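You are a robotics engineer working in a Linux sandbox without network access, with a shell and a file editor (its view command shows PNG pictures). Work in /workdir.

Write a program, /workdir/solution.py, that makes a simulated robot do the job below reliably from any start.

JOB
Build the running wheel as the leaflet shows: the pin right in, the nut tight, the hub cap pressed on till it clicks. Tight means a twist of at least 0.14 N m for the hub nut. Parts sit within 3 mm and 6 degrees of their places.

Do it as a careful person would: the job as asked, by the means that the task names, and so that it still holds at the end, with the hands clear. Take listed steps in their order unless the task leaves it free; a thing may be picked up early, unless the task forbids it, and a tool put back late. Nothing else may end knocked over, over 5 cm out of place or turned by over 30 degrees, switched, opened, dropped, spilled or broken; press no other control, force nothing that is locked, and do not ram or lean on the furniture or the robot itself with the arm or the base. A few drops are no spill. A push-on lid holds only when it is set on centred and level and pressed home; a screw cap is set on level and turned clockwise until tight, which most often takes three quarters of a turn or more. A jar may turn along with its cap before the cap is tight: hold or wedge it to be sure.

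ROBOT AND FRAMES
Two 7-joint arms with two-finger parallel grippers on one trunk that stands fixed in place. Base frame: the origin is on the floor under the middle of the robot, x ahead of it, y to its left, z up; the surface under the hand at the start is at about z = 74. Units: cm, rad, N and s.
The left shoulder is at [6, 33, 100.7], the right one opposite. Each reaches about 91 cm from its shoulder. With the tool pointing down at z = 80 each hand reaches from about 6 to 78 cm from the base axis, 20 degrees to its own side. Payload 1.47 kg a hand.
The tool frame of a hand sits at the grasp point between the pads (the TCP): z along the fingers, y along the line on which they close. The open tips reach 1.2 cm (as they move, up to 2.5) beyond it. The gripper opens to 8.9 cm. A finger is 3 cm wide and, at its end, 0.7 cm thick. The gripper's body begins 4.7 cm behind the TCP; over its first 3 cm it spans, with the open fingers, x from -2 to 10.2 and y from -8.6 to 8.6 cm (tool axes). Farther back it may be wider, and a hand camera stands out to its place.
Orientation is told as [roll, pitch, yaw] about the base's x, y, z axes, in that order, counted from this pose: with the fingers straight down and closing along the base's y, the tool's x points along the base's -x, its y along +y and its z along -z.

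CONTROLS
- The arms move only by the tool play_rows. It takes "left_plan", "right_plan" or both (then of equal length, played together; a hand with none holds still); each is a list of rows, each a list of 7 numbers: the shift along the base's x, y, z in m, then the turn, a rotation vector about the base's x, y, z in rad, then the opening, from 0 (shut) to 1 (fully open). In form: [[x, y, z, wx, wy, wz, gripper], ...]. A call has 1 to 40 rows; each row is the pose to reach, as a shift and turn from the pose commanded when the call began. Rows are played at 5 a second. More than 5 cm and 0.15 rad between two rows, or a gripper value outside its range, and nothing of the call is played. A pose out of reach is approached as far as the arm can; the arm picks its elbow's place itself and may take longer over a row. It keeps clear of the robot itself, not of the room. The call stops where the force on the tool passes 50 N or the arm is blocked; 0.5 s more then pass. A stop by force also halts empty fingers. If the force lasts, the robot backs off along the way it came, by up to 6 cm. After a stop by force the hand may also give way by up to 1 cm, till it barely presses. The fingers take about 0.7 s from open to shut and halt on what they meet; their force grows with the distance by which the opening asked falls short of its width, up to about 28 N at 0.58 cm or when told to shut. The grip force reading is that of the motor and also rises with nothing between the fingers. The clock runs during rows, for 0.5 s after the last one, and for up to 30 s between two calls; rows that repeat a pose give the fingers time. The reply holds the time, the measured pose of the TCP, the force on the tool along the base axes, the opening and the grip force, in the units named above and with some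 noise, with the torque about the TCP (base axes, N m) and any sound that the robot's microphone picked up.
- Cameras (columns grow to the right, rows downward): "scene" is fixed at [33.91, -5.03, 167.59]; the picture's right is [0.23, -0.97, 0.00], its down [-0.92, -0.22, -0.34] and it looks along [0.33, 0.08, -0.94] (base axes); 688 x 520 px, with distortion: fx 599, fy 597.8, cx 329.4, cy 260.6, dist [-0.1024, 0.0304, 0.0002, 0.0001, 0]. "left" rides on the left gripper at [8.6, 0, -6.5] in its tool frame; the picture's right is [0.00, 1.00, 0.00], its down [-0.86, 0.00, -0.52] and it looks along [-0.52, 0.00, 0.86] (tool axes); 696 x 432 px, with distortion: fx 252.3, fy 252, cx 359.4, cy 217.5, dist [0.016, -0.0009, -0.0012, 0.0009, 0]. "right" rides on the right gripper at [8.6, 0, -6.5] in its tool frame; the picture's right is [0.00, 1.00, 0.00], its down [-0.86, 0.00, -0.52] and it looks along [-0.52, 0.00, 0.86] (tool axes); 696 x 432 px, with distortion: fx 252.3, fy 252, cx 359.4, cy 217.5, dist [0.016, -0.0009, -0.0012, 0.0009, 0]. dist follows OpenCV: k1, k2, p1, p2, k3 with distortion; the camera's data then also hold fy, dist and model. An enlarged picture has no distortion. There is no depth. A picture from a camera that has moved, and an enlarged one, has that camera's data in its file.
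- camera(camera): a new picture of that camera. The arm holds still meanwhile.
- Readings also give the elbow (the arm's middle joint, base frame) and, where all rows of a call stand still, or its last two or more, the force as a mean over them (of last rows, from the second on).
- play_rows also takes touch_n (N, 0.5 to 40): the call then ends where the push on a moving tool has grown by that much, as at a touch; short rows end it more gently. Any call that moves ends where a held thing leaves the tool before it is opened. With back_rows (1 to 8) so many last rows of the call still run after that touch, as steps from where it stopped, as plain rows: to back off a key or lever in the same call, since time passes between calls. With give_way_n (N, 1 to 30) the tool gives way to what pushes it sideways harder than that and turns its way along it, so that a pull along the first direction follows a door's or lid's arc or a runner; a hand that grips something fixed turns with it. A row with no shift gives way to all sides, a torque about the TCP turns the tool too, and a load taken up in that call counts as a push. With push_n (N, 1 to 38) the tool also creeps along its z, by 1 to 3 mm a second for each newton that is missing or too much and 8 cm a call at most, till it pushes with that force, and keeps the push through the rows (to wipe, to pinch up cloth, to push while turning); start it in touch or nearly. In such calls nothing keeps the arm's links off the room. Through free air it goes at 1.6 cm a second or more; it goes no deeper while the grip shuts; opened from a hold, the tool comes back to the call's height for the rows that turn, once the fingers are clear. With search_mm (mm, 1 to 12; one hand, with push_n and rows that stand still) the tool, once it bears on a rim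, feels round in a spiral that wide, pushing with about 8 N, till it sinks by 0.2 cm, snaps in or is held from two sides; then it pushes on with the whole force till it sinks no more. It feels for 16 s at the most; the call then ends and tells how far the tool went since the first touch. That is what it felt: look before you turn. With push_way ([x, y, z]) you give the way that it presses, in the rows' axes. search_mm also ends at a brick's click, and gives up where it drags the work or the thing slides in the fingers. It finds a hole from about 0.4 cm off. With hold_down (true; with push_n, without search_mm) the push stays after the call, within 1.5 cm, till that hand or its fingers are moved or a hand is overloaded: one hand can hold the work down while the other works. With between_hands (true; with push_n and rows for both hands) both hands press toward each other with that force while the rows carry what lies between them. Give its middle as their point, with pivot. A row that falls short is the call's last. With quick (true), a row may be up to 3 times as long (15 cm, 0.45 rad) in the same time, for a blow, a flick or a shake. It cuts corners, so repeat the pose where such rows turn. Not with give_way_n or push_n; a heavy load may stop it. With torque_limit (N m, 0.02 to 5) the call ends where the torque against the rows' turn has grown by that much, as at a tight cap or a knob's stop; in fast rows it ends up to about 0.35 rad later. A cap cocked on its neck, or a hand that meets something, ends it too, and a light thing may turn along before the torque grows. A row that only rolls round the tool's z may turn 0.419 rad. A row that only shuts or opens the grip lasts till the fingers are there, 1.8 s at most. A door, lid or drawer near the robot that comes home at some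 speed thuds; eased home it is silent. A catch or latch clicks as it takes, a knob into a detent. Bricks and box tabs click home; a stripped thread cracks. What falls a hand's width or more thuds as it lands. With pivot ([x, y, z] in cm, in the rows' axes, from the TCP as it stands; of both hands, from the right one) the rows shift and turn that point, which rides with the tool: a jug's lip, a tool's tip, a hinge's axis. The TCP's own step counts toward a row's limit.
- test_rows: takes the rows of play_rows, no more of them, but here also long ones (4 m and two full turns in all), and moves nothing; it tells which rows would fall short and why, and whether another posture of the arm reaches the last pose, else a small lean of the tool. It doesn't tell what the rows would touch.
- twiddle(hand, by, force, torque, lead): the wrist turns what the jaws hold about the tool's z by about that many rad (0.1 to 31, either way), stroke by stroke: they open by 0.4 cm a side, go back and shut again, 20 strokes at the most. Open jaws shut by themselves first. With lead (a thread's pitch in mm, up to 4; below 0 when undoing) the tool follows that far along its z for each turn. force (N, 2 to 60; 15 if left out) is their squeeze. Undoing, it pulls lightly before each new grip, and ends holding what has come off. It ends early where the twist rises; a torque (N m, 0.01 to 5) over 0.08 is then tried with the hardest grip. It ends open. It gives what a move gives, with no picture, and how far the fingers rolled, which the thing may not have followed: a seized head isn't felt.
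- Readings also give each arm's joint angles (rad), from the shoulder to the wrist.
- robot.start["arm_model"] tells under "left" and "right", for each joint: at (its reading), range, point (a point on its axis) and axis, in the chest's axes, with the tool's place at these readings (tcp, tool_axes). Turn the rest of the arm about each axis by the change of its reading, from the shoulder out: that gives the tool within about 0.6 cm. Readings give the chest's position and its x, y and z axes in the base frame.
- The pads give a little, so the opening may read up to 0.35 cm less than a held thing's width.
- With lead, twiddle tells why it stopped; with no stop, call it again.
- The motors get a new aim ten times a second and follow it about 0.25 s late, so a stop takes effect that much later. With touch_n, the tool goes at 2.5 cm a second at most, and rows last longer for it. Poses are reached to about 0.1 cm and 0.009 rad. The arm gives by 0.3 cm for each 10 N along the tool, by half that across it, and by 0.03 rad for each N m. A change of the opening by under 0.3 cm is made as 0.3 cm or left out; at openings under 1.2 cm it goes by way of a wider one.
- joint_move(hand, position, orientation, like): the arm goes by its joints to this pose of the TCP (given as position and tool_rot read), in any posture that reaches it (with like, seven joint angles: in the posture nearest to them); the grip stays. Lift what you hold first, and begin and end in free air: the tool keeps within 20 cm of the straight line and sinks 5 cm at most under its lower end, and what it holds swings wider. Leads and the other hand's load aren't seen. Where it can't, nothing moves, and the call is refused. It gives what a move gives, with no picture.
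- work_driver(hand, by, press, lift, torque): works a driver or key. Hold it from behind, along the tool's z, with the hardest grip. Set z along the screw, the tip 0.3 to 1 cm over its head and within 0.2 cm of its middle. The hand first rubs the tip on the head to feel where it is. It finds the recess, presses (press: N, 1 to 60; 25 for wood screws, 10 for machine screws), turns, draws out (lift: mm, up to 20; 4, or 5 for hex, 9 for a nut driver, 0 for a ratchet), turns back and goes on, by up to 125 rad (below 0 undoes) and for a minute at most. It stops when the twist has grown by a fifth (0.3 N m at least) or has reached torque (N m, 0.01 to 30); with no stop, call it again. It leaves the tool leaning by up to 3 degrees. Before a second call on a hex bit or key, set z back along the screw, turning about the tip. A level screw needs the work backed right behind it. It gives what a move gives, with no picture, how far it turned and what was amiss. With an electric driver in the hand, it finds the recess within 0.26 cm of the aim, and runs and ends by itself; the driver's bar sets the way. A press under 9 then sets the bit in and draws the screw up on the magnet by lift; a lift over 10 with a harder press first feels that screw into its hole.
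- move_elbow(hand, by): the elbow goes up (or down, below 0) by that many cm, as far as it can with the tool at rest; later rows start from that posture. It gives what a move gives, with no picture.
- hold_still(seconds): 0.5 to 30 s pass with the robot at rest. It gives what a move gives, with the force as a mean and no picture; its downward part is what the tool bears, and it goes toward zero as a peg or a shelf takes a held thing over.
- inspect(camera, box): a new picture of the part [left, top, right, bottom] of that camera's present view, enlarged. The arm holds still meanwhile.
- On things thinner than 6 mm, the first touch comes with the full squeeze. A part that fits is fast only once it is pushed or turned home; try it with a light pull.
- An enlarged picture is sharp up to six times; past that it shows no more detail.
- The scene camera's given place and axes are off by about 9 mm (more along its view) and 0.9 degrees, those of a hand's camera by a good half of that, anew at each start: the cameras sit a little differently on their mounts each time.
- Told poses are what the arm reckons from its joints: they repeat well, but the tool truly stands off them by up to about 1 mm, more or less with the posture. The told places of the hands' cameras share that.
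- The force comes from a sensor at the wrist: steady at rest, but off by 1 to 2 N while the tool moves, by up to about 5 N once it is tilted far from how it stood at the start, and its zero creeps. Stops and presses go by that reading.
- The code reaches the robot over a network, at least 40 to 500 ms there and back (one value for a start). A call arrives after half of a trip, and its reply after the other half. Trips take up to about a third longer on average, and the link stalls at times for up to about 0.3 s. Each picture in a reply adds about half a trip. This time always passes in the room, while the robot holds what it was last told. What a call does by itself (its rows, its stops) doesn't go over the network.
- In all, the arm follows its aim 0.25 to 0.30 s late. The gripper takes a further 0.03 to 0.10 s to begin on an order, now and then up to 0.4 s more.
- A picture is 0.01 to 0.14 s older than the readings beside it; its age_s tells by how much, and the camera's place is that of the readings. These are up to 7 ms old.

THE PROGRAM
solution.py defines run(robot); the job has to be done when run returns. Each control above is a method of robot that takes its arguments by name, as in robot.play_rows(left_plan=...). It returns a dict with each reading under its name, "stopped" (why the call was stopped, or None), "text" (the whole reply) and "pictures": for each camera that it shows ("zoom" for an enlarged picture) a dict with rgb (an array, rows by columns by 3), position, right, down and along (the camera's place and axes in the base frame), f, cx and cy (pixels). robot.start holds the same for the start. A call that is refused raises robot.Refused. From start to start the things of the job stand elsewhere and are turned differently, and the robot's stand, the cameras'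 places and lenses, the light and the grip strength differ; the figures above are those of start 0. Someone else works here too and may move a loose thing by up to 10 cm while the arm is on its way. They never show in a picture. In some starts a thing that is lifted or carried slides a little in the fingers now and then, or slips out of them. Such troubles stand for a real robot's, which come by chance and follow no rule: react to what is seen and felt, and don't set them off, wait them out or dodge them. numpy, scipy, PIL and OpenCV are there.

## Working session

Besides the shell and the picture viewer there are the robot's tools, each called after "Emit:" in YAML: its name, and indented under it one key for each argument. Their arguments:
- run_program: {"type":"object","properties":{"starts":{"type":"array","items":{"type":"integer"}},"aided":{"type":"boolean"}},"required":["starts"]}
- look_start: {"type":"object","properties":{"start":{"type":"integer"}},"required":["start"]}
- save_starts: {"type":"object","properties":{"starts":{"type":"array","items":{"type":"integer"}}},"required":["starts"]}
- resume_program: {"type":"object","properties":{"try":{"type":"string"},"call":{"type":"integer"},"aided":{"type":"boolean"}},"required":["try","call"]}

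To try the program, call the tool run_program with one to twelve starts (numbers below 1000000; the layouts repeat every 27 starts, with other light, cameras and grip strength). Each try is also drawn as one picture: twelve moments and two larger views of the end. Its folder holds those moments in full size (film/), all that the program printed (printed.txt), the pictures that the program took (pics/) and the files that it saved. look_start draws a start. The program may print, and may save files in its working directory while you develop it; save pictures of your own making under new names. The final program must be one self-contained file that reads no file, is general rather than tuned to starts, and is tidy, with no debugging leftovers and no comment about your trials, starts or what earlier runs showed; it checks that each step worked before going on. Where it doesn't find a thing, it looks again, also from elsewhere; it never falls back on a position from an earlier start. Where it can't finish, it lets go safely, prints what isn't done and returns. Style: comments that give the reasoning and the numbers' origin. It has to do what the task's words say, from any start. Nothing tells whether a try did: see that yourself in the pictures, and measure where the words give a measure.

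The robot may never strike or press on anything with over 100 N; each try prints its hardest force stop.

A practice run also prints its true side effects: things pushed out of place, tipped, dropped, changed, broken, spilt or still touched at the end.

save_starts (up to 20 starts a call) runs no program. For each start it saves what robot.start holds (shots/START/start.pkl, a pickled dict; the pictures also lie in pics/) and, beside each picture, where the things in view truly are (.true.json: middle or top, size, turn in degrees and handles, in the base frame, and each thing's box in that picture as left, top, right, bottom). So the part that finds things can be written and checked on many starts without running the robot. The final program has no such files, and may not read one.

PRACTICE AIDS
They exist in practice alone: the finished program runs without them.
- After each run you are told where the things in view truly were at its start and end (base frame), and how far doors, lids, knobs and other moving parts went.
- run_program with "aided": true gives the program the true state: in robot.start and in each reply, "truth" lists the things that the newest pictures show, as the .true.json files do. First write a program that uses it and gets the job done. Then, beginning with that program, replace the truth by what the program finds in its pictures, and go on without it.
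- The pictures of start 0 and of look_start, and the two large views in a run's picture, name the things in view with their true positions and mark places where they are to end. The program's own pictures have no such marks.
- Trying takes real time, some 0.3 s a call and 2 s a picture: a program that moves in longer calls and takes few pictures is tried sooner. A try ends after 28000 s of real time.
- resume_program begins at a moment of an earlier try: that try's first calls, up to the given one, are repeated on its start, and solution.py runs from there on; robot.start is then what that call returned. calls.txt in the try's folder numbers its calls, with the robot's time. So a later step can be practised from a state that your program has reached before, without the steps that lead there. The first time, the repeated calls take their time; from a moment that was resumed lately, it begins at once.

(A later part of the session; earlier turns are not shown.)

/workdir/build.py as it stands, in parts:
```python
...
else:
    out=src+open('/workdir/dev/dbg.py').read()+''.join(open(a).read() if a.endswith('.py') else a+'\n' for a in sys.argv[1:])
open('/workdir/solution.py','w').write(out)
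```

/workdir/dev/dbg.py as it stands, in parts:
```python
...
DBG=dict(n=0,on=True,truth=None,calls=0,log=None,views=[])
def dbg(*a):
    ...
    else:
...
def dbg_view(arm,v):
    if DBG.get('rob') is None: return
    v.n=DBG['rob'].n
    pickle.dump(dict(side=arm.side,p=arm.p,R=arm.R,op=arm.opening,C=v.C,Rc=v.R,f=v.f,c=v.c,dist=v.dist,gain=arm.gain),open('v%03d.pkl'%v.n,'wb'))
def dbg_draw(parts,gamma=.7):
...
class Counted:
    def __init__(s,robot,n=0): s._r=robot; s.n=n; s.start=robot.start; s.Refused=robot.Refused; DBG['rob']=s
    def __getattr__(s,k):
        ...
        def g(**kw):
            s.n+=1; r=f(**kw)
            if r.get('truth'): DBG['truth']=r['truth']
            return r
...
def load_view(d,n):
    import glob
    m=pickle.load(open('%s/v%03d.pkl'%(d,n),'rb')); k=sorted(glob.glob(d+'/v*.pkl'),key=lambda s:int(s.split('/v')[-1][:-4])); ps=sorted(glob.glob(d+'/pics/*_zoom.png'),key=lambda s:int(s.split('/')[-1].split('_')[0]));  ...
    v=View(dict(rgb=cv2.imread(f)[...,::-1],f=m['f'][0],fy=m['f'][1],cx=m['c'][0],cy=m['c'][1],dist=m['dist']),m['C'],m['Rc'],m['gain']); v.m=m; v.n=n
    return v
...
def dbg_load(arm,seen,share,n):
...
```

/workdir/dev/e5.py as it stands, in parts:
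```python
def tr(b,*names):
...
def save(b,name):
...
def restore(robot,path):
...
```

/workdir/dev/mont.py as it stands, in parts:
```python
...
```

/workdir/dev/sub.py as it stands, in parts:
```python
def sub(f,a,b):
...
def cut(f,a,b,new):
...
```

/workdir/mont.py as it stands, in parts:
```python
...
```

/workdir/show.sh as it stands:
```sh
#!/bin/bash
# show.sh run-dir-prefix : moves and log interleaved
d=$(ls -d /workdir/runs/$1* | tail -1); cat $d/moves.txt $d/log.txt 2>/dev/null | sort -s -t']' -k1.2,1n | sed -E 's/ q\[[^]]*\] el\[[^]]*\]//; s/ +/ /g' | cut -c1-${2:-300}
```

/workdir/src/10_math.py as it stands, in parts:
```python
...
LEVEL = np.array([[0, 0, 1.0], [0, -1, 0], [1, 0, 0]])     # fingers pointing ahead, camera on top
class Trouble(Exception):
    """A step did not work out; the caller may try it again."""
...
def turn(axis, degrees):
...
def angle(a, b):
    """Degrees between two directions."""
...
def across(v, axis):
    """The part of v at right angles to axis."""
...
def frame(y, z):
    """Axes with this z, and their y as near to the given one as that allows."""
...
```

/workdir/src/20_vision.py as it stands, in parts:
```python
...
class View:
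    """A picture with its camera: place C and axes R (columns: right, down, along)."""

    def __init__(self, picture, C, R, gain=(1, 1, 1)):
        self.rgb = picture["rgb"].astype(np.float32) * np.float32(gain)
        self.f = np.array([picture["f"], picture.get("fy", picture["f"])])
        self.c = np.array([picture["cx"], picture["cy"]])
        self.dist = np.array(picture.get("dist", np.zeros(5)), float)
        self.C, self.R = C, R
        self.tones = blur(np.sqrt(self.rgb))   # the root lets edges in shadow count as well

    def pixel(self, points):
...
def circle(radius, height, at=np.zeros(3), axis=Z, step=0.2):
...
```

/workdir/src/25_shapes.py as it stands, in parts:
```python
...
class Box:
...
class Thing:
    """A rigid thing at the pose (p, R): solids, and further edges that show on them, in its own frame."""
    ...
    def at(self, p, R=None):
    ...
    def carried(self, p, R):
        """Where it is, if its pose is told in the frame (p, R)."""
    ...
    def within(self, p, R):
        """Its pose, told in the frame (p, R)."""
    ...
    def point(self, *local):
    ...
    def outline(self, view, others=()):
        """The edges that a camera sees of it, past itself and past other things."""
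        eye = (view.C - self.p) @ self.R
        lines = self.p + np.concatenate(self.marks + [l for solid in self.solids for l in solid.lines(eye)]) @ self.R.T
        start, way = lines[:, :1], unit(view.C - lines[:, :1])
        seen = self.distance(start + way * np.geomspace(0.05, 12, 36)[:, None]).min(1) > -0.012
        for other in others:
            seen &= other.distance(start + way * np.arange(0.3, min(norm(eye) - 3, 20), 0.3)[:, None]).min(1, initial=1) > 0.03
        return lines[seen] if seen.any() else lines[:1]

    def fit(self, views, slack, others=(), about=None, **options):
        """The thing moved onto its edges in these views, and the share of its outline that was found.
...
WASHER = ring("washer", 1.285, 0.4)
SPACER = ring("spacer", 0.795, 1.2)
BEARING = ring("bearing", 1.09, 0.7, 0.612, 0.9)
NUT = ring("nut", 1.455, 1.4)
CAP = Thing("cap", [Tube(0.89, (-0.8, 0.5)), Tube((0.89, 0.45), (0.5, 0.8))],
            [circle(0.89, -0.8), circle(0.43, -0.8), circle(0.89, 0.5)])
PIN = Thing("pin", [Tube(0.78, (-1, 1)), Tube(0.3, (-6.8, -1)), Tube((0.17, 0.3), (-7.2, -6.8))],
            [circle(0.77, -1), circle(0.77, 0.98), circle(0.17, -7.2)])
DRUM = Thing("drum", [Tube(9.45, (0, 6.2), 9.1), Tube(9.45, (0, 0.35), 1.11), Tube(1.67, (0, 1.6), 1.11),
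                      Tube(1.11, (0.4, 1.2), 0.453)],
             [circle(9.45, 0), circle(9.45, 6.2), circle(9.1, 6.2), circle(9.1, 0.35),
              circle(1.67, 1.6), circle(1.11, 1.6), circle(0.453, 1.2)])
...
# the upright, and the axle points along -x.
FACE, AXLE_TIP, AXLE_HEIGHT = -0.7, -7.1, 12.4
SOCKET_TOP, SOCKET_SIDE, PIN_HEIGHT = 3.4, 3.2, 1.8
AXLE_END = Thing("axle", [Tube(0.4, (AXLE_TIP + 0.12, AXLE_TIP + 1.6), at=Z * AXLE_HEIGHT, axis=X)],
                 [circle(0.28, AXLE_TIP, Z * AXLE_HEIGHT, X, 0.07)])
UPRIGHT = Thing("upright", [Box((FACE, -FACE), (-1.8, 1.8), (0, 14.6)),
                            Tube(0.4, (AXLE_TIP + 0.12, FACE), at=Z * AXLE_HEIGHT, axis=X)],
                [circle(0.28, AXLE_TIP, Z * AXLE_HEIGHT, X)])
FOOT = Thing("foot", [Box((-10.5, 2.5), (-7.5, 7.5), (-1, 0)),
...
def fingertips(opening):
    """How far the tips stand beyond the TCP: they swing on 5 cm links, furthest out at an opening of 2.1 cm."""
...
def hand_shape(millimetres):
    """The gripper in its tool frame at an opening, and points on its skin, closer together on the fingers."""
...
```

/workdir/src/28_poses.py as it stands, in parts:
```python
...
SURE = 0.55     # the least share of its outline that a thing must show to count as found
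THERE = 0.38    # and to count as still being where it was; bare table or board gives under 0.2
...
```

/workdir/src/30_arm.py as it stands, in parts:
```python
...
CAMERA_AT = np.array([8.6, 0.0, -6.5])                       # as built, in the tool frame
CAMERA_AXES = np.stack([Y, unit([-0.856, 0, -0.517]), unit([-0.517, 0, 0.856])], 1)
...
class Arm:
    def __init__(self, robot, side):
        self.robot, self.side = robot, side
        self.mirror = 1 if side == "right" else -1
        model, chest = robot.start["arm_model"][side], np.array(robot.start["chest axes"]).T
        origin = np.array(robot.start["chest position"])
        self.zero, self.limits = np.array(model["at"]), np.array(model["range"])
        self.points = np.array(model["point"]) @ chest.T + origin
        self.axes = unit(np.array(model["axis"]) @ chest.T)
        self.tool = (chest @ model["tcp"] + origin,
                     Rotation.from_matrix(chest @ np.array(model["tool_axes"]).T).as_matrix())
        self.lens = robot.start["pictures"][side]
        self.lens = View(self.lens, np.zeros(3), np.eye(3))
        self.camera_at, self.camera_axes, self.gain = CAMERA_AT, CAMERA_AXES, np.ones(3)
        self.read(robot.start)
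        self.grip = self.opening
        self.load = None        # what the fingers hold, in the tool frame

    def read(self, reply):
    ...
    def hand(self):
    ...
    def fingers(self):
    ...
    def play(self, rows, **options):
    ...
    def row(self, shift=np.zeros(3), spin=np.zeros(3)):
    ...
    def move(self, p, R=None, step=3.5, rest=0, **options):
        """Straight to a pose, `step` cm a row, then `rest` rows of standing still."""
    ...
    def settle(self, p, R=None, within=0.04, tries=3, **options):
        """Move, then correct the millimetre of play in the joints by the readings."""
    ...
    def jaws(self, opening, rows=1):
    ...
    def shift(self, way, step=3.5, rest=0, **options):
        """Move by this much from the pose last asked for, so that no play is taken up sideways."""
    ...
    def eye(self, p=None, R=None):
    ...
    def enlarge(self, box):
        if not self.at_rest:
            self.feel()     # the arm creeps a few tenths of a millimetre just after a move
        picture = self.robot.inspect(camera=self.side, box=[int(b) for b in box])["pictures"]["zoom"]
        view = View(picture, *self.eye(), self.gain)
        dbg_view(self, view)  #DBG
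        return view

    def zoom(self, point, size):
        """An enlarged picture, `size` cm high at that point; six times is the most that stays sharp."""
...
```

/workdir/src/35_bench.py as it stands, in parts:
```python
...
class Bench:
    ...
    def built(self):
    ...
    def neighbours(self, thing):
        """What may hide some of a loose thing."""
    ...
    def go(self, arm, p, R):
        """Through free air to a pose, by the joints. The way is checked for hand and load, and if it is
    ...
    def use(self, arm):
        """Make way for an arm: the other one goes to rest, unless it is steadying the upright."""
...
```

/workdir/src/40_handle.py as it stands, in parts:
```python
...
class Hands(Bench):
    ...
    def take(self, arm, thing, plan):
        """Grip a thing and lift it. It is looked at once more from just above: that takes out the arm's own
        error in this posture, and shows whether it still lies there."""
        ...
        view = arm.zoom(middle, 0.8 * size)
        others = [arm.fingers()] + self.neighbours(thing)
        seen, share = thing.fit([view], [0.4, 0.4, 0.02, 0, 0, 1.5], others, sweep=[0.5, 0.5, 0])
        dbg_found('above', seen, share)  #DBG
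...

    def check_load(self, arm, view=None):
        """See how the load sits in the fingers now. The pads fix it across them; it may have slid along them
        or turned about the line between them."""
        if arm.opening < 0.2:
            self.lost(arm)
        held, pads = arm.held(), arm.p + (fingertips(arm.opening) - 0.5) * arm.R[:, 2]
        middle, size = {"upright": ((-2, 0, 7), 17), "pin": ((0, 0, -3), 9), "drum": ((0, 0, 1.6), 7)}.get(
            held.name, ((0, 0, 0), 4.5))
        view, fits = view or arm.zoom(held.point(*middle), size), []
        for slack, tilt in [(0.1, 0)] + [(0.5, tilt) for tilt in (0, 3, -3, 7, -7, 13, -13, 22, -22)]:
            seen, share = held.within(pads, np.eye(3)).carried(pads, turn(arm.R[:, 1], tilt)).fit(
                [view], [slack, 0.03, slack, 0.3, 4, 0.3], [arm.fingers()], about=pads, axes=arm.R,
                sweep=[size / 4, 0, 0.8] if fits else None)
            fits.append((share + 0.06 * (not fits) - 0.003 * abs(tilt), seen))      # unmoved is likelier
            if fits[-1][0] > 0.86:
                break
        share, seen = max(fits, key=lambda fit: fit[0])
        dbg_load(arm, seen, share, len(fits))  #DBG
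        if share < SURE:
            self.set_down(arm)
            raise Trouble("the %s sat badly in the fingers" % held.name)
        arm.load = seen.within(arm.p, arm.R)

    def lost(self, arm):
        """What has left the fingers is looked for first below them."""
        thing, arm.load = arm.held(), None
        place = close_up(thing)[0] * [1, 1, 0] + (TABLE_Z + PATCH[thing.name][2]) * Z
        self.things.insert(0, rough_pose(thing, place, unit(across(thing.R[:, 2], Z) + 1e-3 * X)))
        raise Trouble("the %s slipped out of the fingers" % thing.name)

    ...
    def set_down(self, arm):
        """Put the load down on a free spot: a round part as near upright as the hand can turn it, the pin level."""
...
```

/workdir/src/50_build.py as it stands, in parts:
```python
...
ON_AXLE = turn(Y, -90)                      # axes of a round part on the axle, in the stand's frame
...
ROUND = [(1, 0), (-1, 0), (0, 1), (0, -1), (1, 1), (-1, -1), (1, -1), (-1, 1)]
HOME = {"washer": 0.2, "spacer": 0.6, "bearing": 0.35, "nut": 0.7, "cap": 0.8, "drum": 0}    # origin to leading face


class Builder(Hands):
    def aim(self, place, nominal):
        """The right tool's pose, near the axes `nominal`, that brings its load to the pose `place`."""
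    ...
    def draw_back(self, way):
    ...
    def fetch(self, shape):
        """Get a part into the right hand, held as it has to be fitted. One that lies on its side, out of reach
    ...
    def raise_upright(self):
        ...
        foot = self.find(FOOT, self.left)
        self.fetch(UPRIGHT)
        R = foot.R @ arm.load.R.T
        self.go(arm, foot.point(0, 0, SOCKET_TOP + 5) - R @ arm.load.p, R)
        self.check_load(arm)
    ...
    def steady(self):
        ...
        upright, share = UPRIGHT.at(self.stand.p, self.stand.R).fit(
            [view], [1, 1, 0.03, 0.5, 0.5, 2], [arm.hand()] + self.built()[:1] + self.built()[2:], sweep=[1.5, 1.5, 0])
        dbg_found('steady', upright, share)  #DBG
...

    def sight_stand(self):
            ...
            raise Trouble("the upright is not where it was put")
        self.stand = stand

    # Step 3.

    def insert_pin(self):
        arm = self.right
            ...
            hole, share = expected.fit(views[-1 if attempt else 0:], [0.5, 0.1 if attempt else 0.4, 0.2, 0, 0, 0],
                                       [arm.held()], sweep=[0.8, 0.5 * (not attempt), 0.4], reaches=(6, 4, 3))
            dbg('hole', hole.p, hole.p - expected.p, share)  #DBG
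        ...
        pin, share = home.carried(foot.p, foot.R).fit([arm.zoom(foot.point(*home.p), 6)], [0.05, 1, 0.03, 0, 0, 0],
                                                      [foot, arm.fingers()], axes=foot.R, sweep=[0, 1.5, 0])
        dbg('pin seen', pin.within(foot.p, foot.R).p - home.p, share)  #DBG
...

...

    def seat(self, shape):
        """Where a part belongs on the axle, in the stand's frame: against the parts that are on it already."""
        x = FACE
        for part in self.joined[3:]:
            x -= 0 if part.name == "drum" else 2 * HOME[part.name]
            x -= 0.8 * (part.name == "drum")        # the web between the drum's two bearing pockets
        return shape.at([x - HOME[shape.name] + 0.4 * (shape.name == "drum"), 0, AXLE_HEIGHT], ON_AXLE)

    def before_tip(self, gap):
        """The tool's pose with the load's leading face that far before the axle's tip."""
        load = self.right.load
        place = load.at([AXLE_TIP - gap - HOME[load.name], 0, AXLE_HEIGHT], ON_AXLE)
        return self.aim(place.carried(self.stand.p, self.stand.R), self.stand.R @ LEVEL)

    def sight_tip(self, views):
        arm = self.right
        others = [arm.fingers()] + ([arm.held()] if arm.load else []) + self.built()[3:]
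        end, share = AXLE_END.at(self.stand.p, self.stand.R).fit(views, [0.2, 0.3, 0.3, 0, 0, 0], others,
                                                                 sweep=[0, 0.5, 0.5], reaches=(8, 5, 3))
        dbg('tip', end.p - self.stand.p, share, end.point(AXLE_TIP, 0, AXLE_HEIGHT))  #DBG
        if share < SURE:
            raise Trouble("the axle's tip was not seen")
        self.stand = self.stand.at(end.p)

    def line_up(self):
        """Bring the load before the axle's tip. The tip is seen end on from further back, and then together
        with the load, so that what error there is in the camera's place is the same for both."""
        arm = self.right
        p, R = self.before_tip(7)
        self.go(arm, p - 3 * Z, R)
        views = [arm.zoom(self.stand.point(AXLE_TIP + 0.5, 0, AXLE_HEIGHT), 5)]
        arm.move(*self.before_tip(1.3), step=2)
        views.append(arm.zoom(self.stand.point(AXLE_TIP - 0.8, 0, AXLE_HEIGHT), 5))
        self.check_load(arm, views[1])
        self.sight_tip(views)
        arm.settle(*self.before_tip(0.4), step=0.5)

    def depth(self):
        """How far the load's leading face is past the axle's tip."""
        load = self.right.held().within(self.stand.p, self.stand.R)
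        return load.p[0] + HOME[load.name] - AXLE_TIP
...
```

```bash
cd /workdir; grep -h wall runs/027_*/log.txt; ls -la --time-style=full-iso runs/027_start4/log.txt runs/027_start32/log.txt runs/027_start7/log.txt runs/027_start4/v004.pkl runs/027_start32/v004.pkl runs/027_start7/v004.pkl; nproc; tail -3 runs/027_start4/calls.txt | cut -c1-200; awk '{print $3}' runs/027_start4/calls.txt | sort | uniq -c | head; head -5 runs/027_start4/calls.txt | cut -c1-200; ls runs/027_start4/pics | sed 's/.*_//' | sort | uniq -c; sed -n '/\[15[0-9]\]/,$p' runs/027_start4/log.txt | cut -c1-170 | head -70
```

```text
[370] wall 1460.90
[375] wall 1496.70
[112] wall 228.42
-rw-r--r-- 1 agent agent 10102 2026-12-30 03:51:54.281857683 +0000 runs/027_start32/log.txt
-rw-r--r-- 1 agent agent   722 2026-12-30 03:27:36.403622819 +0000 runs/027_start32/v004.pkl
-rw-r--r-- 1 agent agent 10577 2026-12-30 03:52:30.450858807 +0000 runs/027_start4/log.txt
-rw-r--r-- 1 agent agent   722 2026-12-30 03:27:37.799503336 +0000 runs/027_start4/v004.pkl
-rw-r--r-- 1 agent agent  3883 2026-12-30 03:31:21.867905970 +0000 runs/027_start7/log.txt
-rw-r--r-- 1 agent agent   722 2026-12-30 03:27:37.720040091 +0000 runs/027_start7/v004.pkl
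2
372 539.6 s hold_still
373 539.8 s inspect
374 543.2 s play_rows
    374 s
1 2.0 s joint_move
2 3.2 s hold_still
3 3.5 s inspect
4 3.8 s inspect
5 6.7 s joint_move
      1 left.json
      1 left.png
      1 right.json
      1 right.png
      4 scene.json
      4 scene.png
     76 zoom.json
     76 zoom.png
[150] pin seen [ 0.04 -0.15  0.01] 0.92
[152]    T wheel upright [65.0, 4.2, 83.2] -90.00 89
[152]    T locking pin [68.2, 3.1, 77.7] -90.00 0
[152]    T wheel foot [64.2, 4.2, 77.1] -90.00 0
[152] SAVED s2
[152] go right [ 62.78 -18.93  87.76] 0 2.00
[155] go right [ 69.54 -17.27  90.19] 0 2.00
[158] examine washer [ 70.44 -17.22  75.83] tilt 0.3 yaw -1.9 share 0.95 err [-0.06 -0.02 -0.07] (true tilt 0 yaw -90.0)
[158] grip washer z [-0. -0. -1.] y [ 0.34 -0.94  0.  ] depth 0.50 gap 1.40
[159] go right [ 70.44 -17.22  84.92] 0 2.00
[162] above washer [ 70.5  -17.23  75.9 ] tilt 0.0 yaw -1.9 share 0.97 err [ 0.   -0.03 -0.  ] (true tilt 0 yaw -90.0)
[170] load washer [ 0.03 -0.    2.22] moved [-0.04 -0.    0.14] turned [-0.13  1.53  0.  ] share 0.95 op 2.48 n 1
[170] go right [51.71  4.22 85.93] 2 2.00
[178] load washer [-0.02 -0.    2.28] moved [-0.05  0.    0.06] turned [-0.06 -0.05  0.  ] share 0.99 op 2.48 n 1
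[178] tip [ 0.04 -0.05  0.01] 0.53 [61.17  4.15 88.46]
[178] TROUBLE the axle's tip was not seen
[179] go right [51.66  4.22 85.98] 0 2.00
[185] load washer [-0.05 -0.    2.31] moved [-0.03 -0.    0.03] turned [-0.08 -0.21  0.  ] share 0.96 op 2.48 n 1
[185] tip [-0.09 -0.05 -0.11] 0.59 [61.03  4.15 88.34]
[189] entered 0.39 [-0.4 -0.2 -1.8]
[190] go right [51.54  4.17 85.89] 0 1.58
[196] load washer [-0.06 -0.    2.32] moved [-0.01  0.    0.01] turned [-0.05 -0.11  0.  ] share 0.98 op 2.48 n 1
[196] tip [-0.08 -0.    0.04] 0.50 [60.95  4.15 88.39]
[196] TROUBLE the axle's tip was not seen
[197] go right [51.53  4.17 85.9 ] 0 2.00
[203] load washer [-0.06 -0.    2.32] moved [-0.  0.  0.] turned [-0.05  0.01  0.  ] share 0.97 op 2.48 n 1
[203] tip [0.08 0.   0.25] 0.73 [61.11  4.16 88.59]
[207] entered 1.02 [ 0.8  0.5 -4.8]
[208] slid 5.43 [-1.8 -0.3 -3.9]
[212] home 0.11 [-1.5 -0.9 -1.8]
[216] seen [ 0.21 -0.02  0.05] 0.86
[218]    T wheel upright [65.1, 4.2, 83.2] -90.00 89
[218]    T nylon washer [67.4, 4.2, 88.5] -90.00 89
[218]    T nylon washer [70.5, -23.7, 75.9] -90.00 0
[218] SAVED s_washer
[218] go right [ 36.02 -13.84  86.35] 1 2.00
[222] go right [ 41.83 -10.15  89.69] 0 2.00
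[225] examine spacer [42.8  -9.76 74.48] tilt 1.2 yaw -2.4 share 0.88 err [-0.1  -0.06 -0.12] (true tilt 0 yaw -2.0)
[225] grip spacer z [ 0. -0. -1.] y [ 0.34 -0.94  0.  ] depth 0.50 gap 1.40
[226] go right [42.8  -9.76 83.62] 0 2.00
[229] above spacer [42.88 -9.74 74.59] tilt 0.0 yaw -2.4 share 0.79 err [-0.02 -0.04 -0.01] (true tilt 0 yaw -2.0)
[236] load spacer [-0.35 -0.01  2.44] moved [-0.35 -0.01  0.39] turned [-0.01  1.41  0.  ] share 0.97 op 1.60 n 2
[236] go right [51.11  4.18 86.47] 0 2.00
[237] refused it found no way there; nothing moved
[237] go right [51.11  4.18 86.47] 1 2.00
[244] load spacer [-0.35 -0.01  2.44] moved [-0.  0.  0.] turned [-0.06  0.41  0.  ] share 0.89 op 1.60 n 1
[244] tip [ 0.   -0.02  0.03] 0.96 [61.11  4.14 88.62]
[247] entered 0.47 [-0.9 -0.8 -1.8]
[248] go right [51.12  4.16 86.52] 0 1.55
[254] load spacer [-0.36 -0.01  2.45] moved [-0.  0.  0.] turned [-0.   -0.12 -0.  ] share 0.93 op 1.60 n 1
[254] tip [ 0.01 -0.01  0.01] 0.96 [61.13  4.13 88.63]
[258] entered 0.48 [-0.7 -0.6 -1.7]
[259] go right [51.13  4.15 86.53] 0 1.44
[265] load spacer [-0.35 -0.    2.44] moved [ 0.  0. -0.] turned [ 0.05  0.15 -0.  ] share 0.93 op 1.60 n 1
[265] tip [ 0.02 -0.   -0.04] 0.93 [61.15  4.13 88.59]
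[269] entered 0.47 [-0.8 -0.5 -1.9]
[270] TROUBLE the spacer did not go on the axle
[271] go right [51.15  4.16 86.49] 0 2.00
[277] load spacer [-0.35 -0.    2.44] moved [ 0. -0. -0.] turned [ 0.07  0.04 -0.  ] share 0.90 op 1.60 n 1
[277] tip [-0.07  0.01  0.08] 0.87 [61.07  4.14 88.67]
[281] entered 0.55 [-2.4 -0.2 -1.9]
[282] go right [51.08  4.17 86.57] 0 1.52
[288] load spacer [-0.35 -0.01  2.44] moved [ 0. -0. -0.] turned [-0.03 -0.22  0.  ] share 0.92 op 1.60 n 1
[288] tip [-0.02  0.    0.07] 0.92 [61.05  4.14 88.73]
[292] entered 0.55 [-2.1 -0.5 -2.1]
[293] go right [51.05  4.17 86.63] 0 1.39
[299] load spacer [-0.35 -0.    2.44] moved [-0.  0.  0.] turned [ 0.01 -0.2  -0.  ] share 0.97 op 1.60 n 1
[299] tip [ 0.03 -0.01 -0.07] 0.90 [61.08  4.14 88.66]
[302] entered 0.55 [-1.4 -0.3 -2.1]
[303] TROUBLE the spacer did not go on the axle
```

View /workdir/start0/pics/000_scene.png

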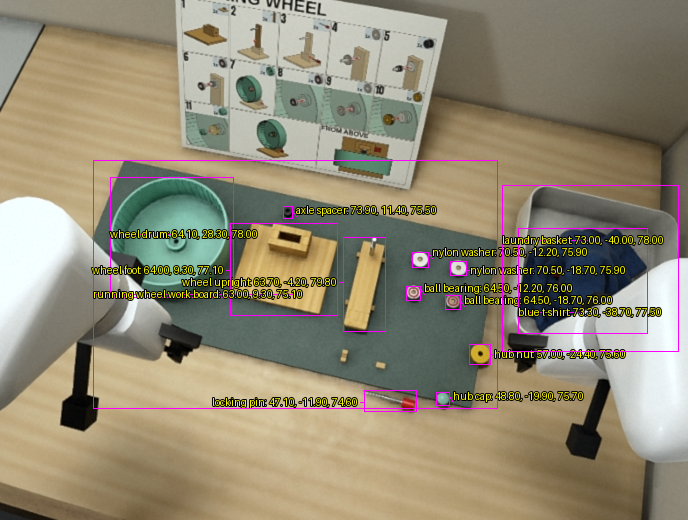

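```bash
cd /workdir; cat dev/sub.py; cat build.py; cat > /tmp/p1.py <<'EOF'
import sys; sys.path.insert(0,'/workdir/dev')
from sub import *
# occluders ride with the view
sub('20','''        self.C, self.R = C, R
''','''        self.C, self.R = C, R
        self.screens = []       # the fingers and their load, where they were when the picture was taken
''')
sub('25','''        for other in others:
''','''        for other in [*others, *(screen for screen in view.screens if screen.name != self.name)]:
''')
sub('30','''        view = View(picture, *self.eye(), self.gain)
''','''        view = View(picture, *self.eye())
        view.screens = [self.fingers()] + ([] if self.load is None else [self.held()])
''')
sub('30','''self.camera_at, self.camera_axes, self.gain = CAMERA_AT, CAMERA_AXES, np.ones(3)''','''self.camera_at, self.camera_axes = CAMERA_AT, CAMERA_AXES''')
sub('20','''def __init__(self, picture, C, R, gain=(1, 1, 1)):
        self.rgb = picture["rgb"].astype(np.float32) * np.float32(gain)''','''def __init__(self, picture, C, R):
        self.rgb = picture["rgb"].astype(np.float32)''')
sub('25','FACE, AXLE_TIP, AXLE_HEIGHT = -0.7, -7.1, 12.4','FACE, AXLE_TIP, AXLE_HEIGHT = -0.7, -7.1, 12.55')
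sub('25','''[Box((FACE, -FACE), (-1.8, 1.8), (0, 14.6)),''','''[Box((-0.66, 0.66), (-1.76, 1.76), (0.04, 14.56)),      # its edges are rounded''')
sub('25','''[circle(0.28, AXLE_TIP, Z * AXLE_HEIGHT, X)])''','''AXLE_END.marks)''')
sub('40','''        others = [arm.fingers()] + self.neighbours(thing)
        seen, share = thing.fit([view], [0.4, 0.4, 0.02, 0, 0, 1.5], others, sweep=[0.5, 0.5, 0])''','''        seen, share = thing.fit([view], [0.4, 0.4, 0.02, 0, 0, 1.5], self.neighbours(thing), sweep=[0.5, 0.5, 0])''')
cut('40','    def check_load(','    def lost(','''    def check_load(self, arm, view=None):
        """See how the load sits in the fingers now. The pads fix it across them, but it may have slid along
        them or turned about the line between them. One picture does not tell how far away it is, so a slide
        is taken to be downhill or else out toward the fingertips."""
        if arm.opening < 0.2:
            self.lost(arm)
        held, pads = arm.held(), arm.p + (fingertips(arm.opening) - 0.5) * arm.R[:, 2]
        # Where to aim, the picture's size, the longest slide looked for, and the slack at right angles to it.
        middle, size, longest, aside = {"upright": ((-2, 0, 7), 17, 5, 0.2), "pin": ((0, 0, -3), 9, 1.6, 0.1),
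                                        "drum": ((0, 0, 1.6), 20, 1.6, 0.03)}.get(held.name, ((0, 0, 0), 4.5, 1.6, 0.01))
        view, fits = view or arm.zoom(held.point(*middle), size), []
        ways = [-Z] + [arm.R[:, 2]] * (angle(arm.R[:, 2], -Z) > 20)
        for tilt, way, slide in [(0, -Z, 0)] + list(itertools.product((0, 4, -4, 9, -9, 16, -16), ways, [longest / 2])):
            axes = frame(arm.R[:, 1], across(way, arm.R[:, 1]))
            start = held.within(pads, np.eye(3)).carried(pads + slide * axes[:, 2], turn(arm.R[:, 1], tilt))
            seen, share = start.fit([view], [aside, 0.03, 0.1 + slide, 0.3, 4, 0.3], about=pads, axes=axes,
                                    sweep=[0, 0, slide] if slide else None)
            fits.append((share + 0.05 * (not slide) - 0.003 * abs(tilt), seen))      # unmoved is likelier
            if fits[-1][0] > 0.86:
                break
        share, seen = max(fits, key=lambda fit: fit[0])
        dbg_load(arm, seen, share, len(fits))  #DBG
        if share < SURE:
            self.set_down(arm)
            raise Trouble("the %s sat badly in the fingers" % held.name)
        arm.load = seen.within(arm.p, arm.R)

''')
sub('50','''        self.fetch(UPRIGHT)
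''','''        self.fetch(UPRIGHT)
        self.use(arm)
''')
sub('50','''[arm.hand()] + self.built()[:1] + self.built()[2:], sweep=[1.5, 1.5, 0])''','''self.built()[:1] + self.built()[2:], sweep=[1.5, 1.5, 0])''')
sub('50','''[arm.held()], sweep=[0.8, 0.5 * (not attempt), 0.4]''','''sweep=[0.8, 0.5 * (not attempt), 0.4]''')
sub('50','''[foot, arm.fingers()], axes=foot.R''','''[foot], axes=foot.R''')
sub('50','''HOME = {"washer": 0.2, "spacer": 0.6, "bearing": 0.35, "nut": 0.7, "cap": 0.8, "drum": 0}    # origin to leading face
''','''# Where each part's bore begins and ends on its z; the drum's runs through the web between its bearing pockets.
BORE = {"washer": (-0.2, 0.2), "spacer": (-0.6, 0.6), "bearing": (-0.35, 0.35), "drum": (0.4, 1.2),
        "nut": (-0.7, 0.7), "cap": (-0.8, 0.8)}
''')
sub('50','''        self.stand = stand

''','''        self.stand = stand
        if arm.load is None and len(self.joined) > 2:
            self.sight_tip()

''')
cut('50','    def seat(self','@@END@@','''    def seat(self, shape):
        """Where a part belongs on the axle, in the stand's frame: against the parts that are on it already."""
        x = FACE - sum(np.ptp(BORE[part.name]) for part in self.joined[3:])
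        return shape.at([x + BORE[shape.name][0], 0, AXLE_HEIGHT], ON_AXLE)

    def on_axle(self, x):
        """The right tool's pose with the mouth of its load's bore, or else its fingertips, at x on the axle."""
        arm = self.right
        if arm.load is None:
            return self.stand.point(x - fingertips(arm.opening), 0, AXLE_HEIGHT), self.stand.R @ LEVEL
        place = arm.load.at([x + BORE[arm.load.name][0], 0, AXLE_HEIGHT], ON_AXLE)
        return self.aim(place.carried(self.stand.p, self.stand.R), self.stand.R @ LEVEL)

    def reached(self):
        """The x to which that point has come."""
        return (self.right.p - self.on_axle(0)[0]) @ self.stand.R[:, 0]

    def advance(self, x, force, step=0.2):
        """Along the axle to x, or till the push has grown to that force. Returns how far short it ended."""
        self.right.shift((x - self.reached()) * self.stand.R[:, 0], step, touch_n=force)
        dbg('advance', x, force, 'short', x - self.reached(), self.right.force)  #DBG
        return x - self.reached()

    def sight_tip(self):
        """The axle's tip is seen nearly end on, and then together with the load, so that what error there is
        in the camera's place is the same for both."""
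        arm, views = self.right, []
        p, R = self.on_axle(AXLE_TIP - 7)
        self.go(arm, p - 3 * Z, R)
        views.append(arm.zoom(self.stand.point(AXLE_TIP + 0.5, 0, AXLE_HEIGHT), 5))
        gap = 1.0 + (0 if arm.load is None else arm.load.solids[0].radii[0])        # the camera looks past its rim
        arm.move(*self.on_axle(AXLE_TIP - gap), step=2)
        views.append(arm.zoom(self.stand.point(AXLE_TIP - gap / 2 - 0.2, 0, AXLE_HEIGHT), 5))
        if arm.load is not None:
            self.check_load(arm, views[1])
        end, share = AXLE_END.at(self.stand.p, self.stand.R).fit(views, [0.2, 0.3, 0.3, 0, 0, 0], self.built()[3:],
                                                                 sweep=[0, 0.5, 0.5], reaches=(8, 5, 3))
        dbg('tip', end.p - self.stand.p, share, end.point(AXLE_TIP, 0, AXLE_HEIGHT))  #DBG
        if share < THERE:
            raise Trouble("the axle's tip was not seen")
        self.stand = self.stand.at(end.p)

    def line_up(self, shape):
        """Fetch a part and bring it just before the axle's tip."""
        arm = self.right
        self.fetch(shape)
        self.steady()
        if shape is DRUM:       # it hides the tip, which was sighted when the left hand took hold
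            self.go(arm, *self.on_axle(AXLE_TIP - 4))
            self.check_load(arm)
        else:
            self.sight_tip()
        arm.settle(*self.on_axle(AXLE_TIP - 0.5), step=0.5)

    def slide_on(self, shape):
        arm, seat = self.right, self.seat(shape)
        goal = seat.p[0] - BORE[shape.name][0]
        self.line_up(shape)
        if DBG.get('off') is not None: arm.shift(np.array(DBG['off']))  #DBG
        if self.advance(AXLE_TIP + 1.5, 4) > 0.7:
            r = arm.play([arm.row()] * 2, push_n=8, search_mm=4)
            dbg('search', self.reached() - AXLE_TIP, arm.force, r['stopped'])  #DBG
        if self.reached() < AXLE_TIP + 0.9:
            raise Trouble("the %s did not go on the axle" % shape.name)
        if shape is DRUM:
            self.advance(goal + 0.6, 10, 0.3)
        elif self.reached() < goal - 1.2:
            self.advance(goal - 0.9, 10, 0.4)
        self.push_home(seat)

    def push_home(self, seat):
        """Let go of a part that hangs on the axle, and push it to its seat with the fingertips astride the axle."""
        arm = self.right
        rear, goal = self.reached() - np.ptp(BORE[seat.name]), seat.p[0] - BORE[seat.name][1]
        proud = 0.4 * (seat.name == "drum")     # the hub's rim
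        arm.load = None
        self.joined.append(seat)
        arm.jaws(arm.opening + 0.9, 2)
        arm.move(*self.on_axle(rear - proud - 0.6), step=0.6)
        arm.jaws(1.15, 2)
        short = self.advance(goal - proud + 0.7, 6) - 0.7
        arm.move(*self.on_axle(AXLE_TIP - 1.5), step=1)
        arm.jaws(4.5)
        view = arm.zoom(self.stand.point(*seat.p), 6)
        seen, share = seat.carried(self.stand.p, self.stand.R).fit(
            [view], [0.5, 0.04, 0.04, 0, 2, 2], self.built()[:-1], axes=self.stand.R, sweep=[1, 0, 0])
        dbg('home', short, 'seen', seen.within(self.stand.p, self.stand.R).p - seat.p, share)  #DBG
        self.draw_back([-7, 0, 0])
''')
EOF
echo '@@END@@' >> src/50_build.py; python3 /tmp/p1.py; sed -i '/@@END@@/d' src/50_build.py; tail -5 src/50_build.py
python3 - <<'EOF'
s=open('/workdir/dev/dbg.py').read()
s=s.replace("dist=v.dist,gain=arm.gain)","dist=v.dist,screens=[(t.name,t.p,t.R) for t in v.screens])").replace(",m['C'],m['Rc'],m['gain']); v.m=m; v.n=n",""",m['C'],m['Rc']); v.m=m; v.n=n
    sh={t.name:t for t in [WASHER,SPACER,BEARING,NUT,CAP,PIN,DRUM,UPRIGHT]}; sh['fingers']=Thing('fingers',hand_shape(round(10*m['op']))[0].solids[:4])
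    v.screens=[sh[k].at(p,R) for k,p,R in m.get('screens',[('fingers',m['p'],m['R'])])]""")
s=s.replace("s.n+=1; r=f(**kw)","s.n+=1; t0=time.time(); r=f(**kw); DBG['dt']=(t0-DBG.get('t',t0),time.time()-t0); DBG['t']=time.time(); open('wall.txt','a').write('%d %s %.1f %.1f %s\\n'%(s.n,k,*DBG['dt'],r.get('time')))")
open('/workdir/dev/dbg.py','w').write(s)
EOF
grep -n "outline\b" src/30_arm.py | head
```

```text
def sub(f,a,b):
    f=[g for g in __import__('glob').glob('/workdir/src/%s*'%f)][0]
    s=open(f).read(); assert s.count(a)==1,(f,s.count(a),a); open(f,'w').write(s.replace(a,b))
def cut(f,a,b,new):
    f=[g for g in __import__('glob').glob('/workdir/src/%s*'%f)][0]
    s=open(f).read(); i=s.index(a); j=s.index(b,i) if b else len(s); open(f,'w').write(s[:i]+new+s[j:])
import sys,glob,re
src=''.join(open(f).read() for f in sorted(glob.glob('/workdir/src/*.py')))
if sys.argv[1]=='final':
    out=''.join(l for l in src.splitlines(True) if not l.rstrip().endswith('#DBG'))
else:
    out=src+open('/workdir/dev/dbg.py').read()+''.join(open(a).read() if a.endswith('.py') else a+'\n' for a in sys.argv[1:])
open('/workdir/solution.py','w').write(out)
        view = arm.zoom(self.stand.point(*seat.p), 6)
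        seen, share = seat.carried(self.stand.p, self.stand.R).fit(
            [view], [0.5, 0.04, 0.04, 0, 2, 2], self.built()[:-1], axes=self.stand.R, sweep=[1, 0, 0])
        dbg('home', short, 'seen', seen.within(self.stand.p, self.stand.R).p - seat.p, share)  #DBG
        self.draw_back([-7, 0, 0])
10:def finger_outline(side):
183:            return p + (finger_outline(1 if view is views[1] else -1) - CAMERA_AT) @ CAMERA_AXES @ R.T
```

```bash
cd /workdir; cat > dev/e7.py <<'EOF'
def run(robot):
    t0=time.time(); b=restore(robot,'/workdir/runs/027_start4/s_washer.pkl')
    try:
        DBG['off']=[0,.25,.2]
        for k,s in enumerate([SPACER,BEARING,DRUM,BEARING,WASHER]):
            b.slide_on(s); tr(b,'upright',s.name); save(b,'s%d'%(k+5)); DBG['off']=None
    except Exception: dbg(traceback.format_exc()); print('EXC')
    dbg('wall',time.time()-t0)
EOF
python3 build.py dev/e5.py dev/e7.py; python3 -c "import ast;ast.parse(open('solution.py').read())"
```

```text
(no output)
```

Emit:
resume_program:
  try: "027_start4"
  call: 218
  aided: true

```text
start 4: the program ran to its end; ended at 387 s after 32 calls; force stops 0; side effects: runner upright is still touched; runner spacer is still touched; picture: runs/028_start4/film.png
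truly, at the start (base frame, cm): wheel upright middle [63.7, -9.2, 79.8], turned -90.0 degrees; locking pin middle [51.8, -11.3, 76.1], turned -90.0 degrees; nylon washer middle [70.5, -17.2, 75.9], turned -90.0 degrees; nylon washer middle [70.5, -23.7, 75.9], turned -90.0 degrees; axle spacer middle [74.7, 0.2, 75.5], turned 60.0 degrees; ball bearing middle [64.5, -17.2, 76.0], turned -90.0 degrees; ball bearing middle [64.5, -23.7, 76.0], turned -90.0 degrees; wheel drum middle [67.1, 24.8, 78.0], turned -13.0 degrees; hub nut middle [56.9, -25.4, 75.6], turned -4.0 degrees; hub cap middle [44.9, -23.8, 74.8], turned 96.0 degrees; wheel foot middle [64.0, 4.3, 77.1], turned -90.0 degrees; running wheel work board middle [63.0, 4.3, 75.1], turned -90.0 degrees
truly, at the end (base frame, cm): wheel upright middle [65.1, 4.2, 83.2], turned -90.0 degrees; locking pin middle [68.3, 3.0, 77.7], turned -90.0 degrees; nylon washer middle [67.5, 4.2, 88.5], turned -90.0 degrees; nylon washer middle [70.5, -23.7, 75.9], turned -90.0 degrees; axle spacer middle [61.3, 4.2, 88.5], turned -117.0 degrees; ball bearing middle [64.5, -17.2, 76.0], turned -90.0 degrees; ball bearing middle [64.5, -23.7, 76.0], turned -90.0 degrees; wheel drum middle [67.1, 24.8, 78.0], turned -13.0 degrees; hub nut middle [56.9, -25.4, 75.6], turned -4.0 degrees; hub cap middle [44.9, -23.8, 74.8], turned 96.0 degrees; wheel foot middle [64.3, 4.2, 77.1], turned -90.0 degrees; running wheel work board middle [63.0, 4.3, 75.1], turned -90.0 degrees; leaflet middle [91.1, 10.0, 87.3], turned -86.0 degrees
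EXC
```

```bash
cd /workdir; ./show.sh 028_start4 260 | tail -32; tail -12 runs/028_start4/wall.txt
```

```text
[226] 350.4 r p[ 41.81 -10.13 89.73] z[ 0. 0. -1.] y[ 0.54 -0.84 0. ] op 3.01 F[-0.49 -0.5 -0.22] T[ 0.09 -0.08 0.01] 
[226] go right [42.82 -9.74 83.62] 0 2.00
[227] 351.6 r p[42.86 -9.69 83.58] z[-0. -0. -1.] y[ 0.34 -0.94 -0. ] op 3.01 F[-0.9 -0.6 -0.7] T[ 0.09 -0.13 0.01] 
[228] 352.9 r p[42.88 -9.69 83.63] z[ 0. 0. -1.] y[ 0.34 -0.94 0. ] op 3.01 F[-0.67 -0.89 -0.58] T[ 0.13 -0.1 0.01] 
[229] above spacer [42.89 -9.71 74.59] tilt 0.0 yaw -6.0 share 0.78 err [-0.01 -0.01 -0.01] (true tilt 0 yaw -2.0)
[230] 354.5 r p[42.86 -9.8 80.15] z[ 0. 0. -1.] y[ 0.34 -0.94 0. ] op 3.01 F[-0.4 -1.1 0.3] T[ 0.16 -0.06 0.01] 
[231] 356.6 r p[42.89 -9.71 76.62] z[ 0. 0. -1.] y[ 0.34 -0.94 0. ] op 3.01 F[-0.3 -1.1 -0.2] T[ 0.16 -0.05 0.01] 
[232] 358.0 r p[42.85 -9.69 76.63] z[ 0. 0. -1.] y[ 0.34 -0.94 -0. ] op 1.60 F[-0.54 -0.89 -0.23] T[ 0.12 -0.06 0.01] 
[233] 359.4 r p[42.86 -9.63 78.07] z[ 0. 0. -1.] y[ 0.34 -0.94 0. ] op 1.60 F[-0.3 -0.9 -0.3] T[ 0.14 -0.03 0.01] 
[234] 361.1 r p[42.88 -9.62 84.59] z[ 0. 0. -1.] y[ 0.34 -0.94 0. ] op 1.60 F[-0.1 -0.6 -0.1] T[0.1 0. 0.01] 
[235] 362.4 r p[42.87 -9.67 84.57] z[ 0. 0. -1.] y[ 0.34 -0.94 -0. ] op 1.60 F[-0.31 -0.87 -0.04] T[ 0.12 -0.08 0.01] 
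[236] load spacer [ 0.05 -0.04 2.09] moved [ 0.02 -0.04 0.05] turned [ 0.02 2.94 -0. ] share 0.77 op 1.60 n 8
[236] go right [51.44 4.15 86.24] 0 2.00
[237] refused it found no way there; nothing moved
[237] go right [51.44 4.15 86.24] 1 2.00
[238] 365.1 r p[38.86 -9.66 92.64] z[ 0. 0. -1.] y[ 0.34 -0.94 0. ] op 1.60 F[ 0. -0.8 -0.4] T[0.13 0. 0.01] 
[239] 369.2 r p[51.43 4.26 86.3 ] z[ 1. 0. -0.09] y[ 0. -1. 0.01] op 1.60 F[-0.6 -0.5 -1.6] T[ 0.01 -0.22 0.07] 
[240] 370.4 r p[51.48 4.17 86.28] z[ 1. -0. -0.1] y[-0. -1. 0.01] op 1.60 F[-0.71 -0.66 -1.73] T[ 0.01 -0.25 0.11] 
[242] 372.9 r p[56.63 4.11 88.93] z[ 1. -0. -0.1] y[-0. -1. 0.01] op 1.60 F[-0.8 -0.6 -1.9] T[ 0.02 -0.26 0.09] 
[243] 374.2 r p[56.6 4.11 88.95] z[ 1. -0. -0.1] y[-0. -1. 0.01] op 1.60 F[-0.66 -0.54 -1.9 ] T[ 0.01 -0.25 0.08] 
[244] load spacer [-0.01 -0.03 2.17] moved [-0.06 0.01 0.08] turned [ -0.08 -18.88 -0.01] share 0.71 op 1.60 n 15
[244] tip [ 0.18 -0.02 -0.3 ] 0.85 [61.29 4.13 88.44]
[245] 376.7 r p[57.97 4.14 88. ] z[0.97 0. 0.23] y[ 0. -1. 0.01] op 1.60 F[-0.5 0. -2.3] T[ 0.02 -0.27 0.01] 
[246] 377.7 r p[58.17 4.07 88.03] z[0.97 0. 0.23] y[ 0. -1. 0.01] op 1.60 F[-0.8 -0.1 -2. ] T[ 0.01 -0.22 0.03] 
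[247] 378.9 r p[58.06 4.12 87.99] z[ 0.97 -0. 0.24] y[-0. -1. 0.01] op 1.60 F[-0.2 -0.4 -2.1] T[-0.01 -0.25 0.07] 
[248] 380.6 r p[58.14 4.28 88.16] z[ 0.97 -0. 0.24] y[-0. -1. 0.01] op 1.60 F[-0.7 -0.8 -2.2] T[-0.02 -0.26 0.13] 
[249] 382.4 r p[58.52 4.35 88.13] z[ 0.97 -0. 0.24] y[-0. -1. 0.01] op 1.60 F[-0.7 -0.5 -2.1] T[ 0. -0.25 0.08] stopped in row 5 (right hand): the force on the tool changed by as much as was asked; the commanded pose now lies on the row's line, as far along as
[249] advance -5.60 4 short 1.57 [-0.7 -0.5 -2.1]
[250] 387.2 r p[59.33 4.17 87.96] z[ 0.97 -0. 0.22] y[-0. -1. 0.] op 1.60 F[-7.09 -0.76 -3.35] T[-0.01 -0.14 0.14] the right tool went since the first touch: [0.73, -0.25, -0.11] | stopped in row 2 (right hand): it sank and bears again, or is held from two sid
[250] search 0.75 [-7.09 -0.76 -3.35] stopped in row 2 (right hand): it sank and bears again, or is held from two sides; the commanded pose is now the measured one
[250] Traceback (most recent call last):
[250] wall 153.23
239 joint_move 0.0 13.4 369.2
240 hold_still 0.0 3.3 370.4
241 inspect 0.0 1.2 None
242 play_rows 0.0 6.4 372.9
243 hold_still 0.0 3.6 374.2
244 inspect 0.0 1.3 None
245 play_rows 0.5 6.5 376.7
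246 play_rows 0.0 3.5 377.7
247 play_rows 0.0 5.6 378.9
248 play_rows 0.0 5.5 380.6
249 play_rows 0.0 5.9 382.4
250 play_rows 0.0 16.0 387.2
```

```bash
cd /workdir; cat crop.py; rm -f v/a.png; ls runs/028_start4/pics; python3 mont.py v/a.png 2 696 runs/028_start4/f236.jpg runs/028_start4/f244.jpg runs/028_start4/pics/*_zoom.png 2>&1 | tail -1
```

```text
import sys,cv2,numpy as np,glob
from mont import mont
# crop.py cols width size files...  (centre crops on the magenta overlay)
cols,w=int(sys.argv[1]),int(sys.argv[2]); fs=[]
for k,f in enumerate(sys.argv[3:]):
    im=cv2.imread(f); m=(im[...,0]>180)&(im[...,2]>180)&(im[...,1]<90); ys,xs=np.nonzero(m)
    if len(xs)>5:
        cx,cy=(xs.min()+xs.max())//2,(ys.min()+ys.max())//2; h=max(np.ptp(xs),np.ptp(ys))//2+25
        lab=im[:28,:130].copy(); im=np.pad(im,((h,h),(h,h),(0,0)))[cy:cy+2*h,cx:cx+2*h]; im=cv2.resize(im,(w,w),interpolation=cv2.INTER_CUBIC); im[:28,:130]=lab
    else: im=cv2.resize(im,(w,w))
    fs.append('v/k%d.png'%k); cv2.imwrite(fs[-1],im)
mont(fs,'v/a.png',cols,w)
255_scene.json
255_scene.png
259_zoom.json
259_zoom.png
262_zoom.json
262_zoom.png
266_zoom.json
266_zoom.png
274_zoom.json
274_zoom.png
279_zoom.json
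279_zoom.png
282_zoom.json
282_zoom.png
```

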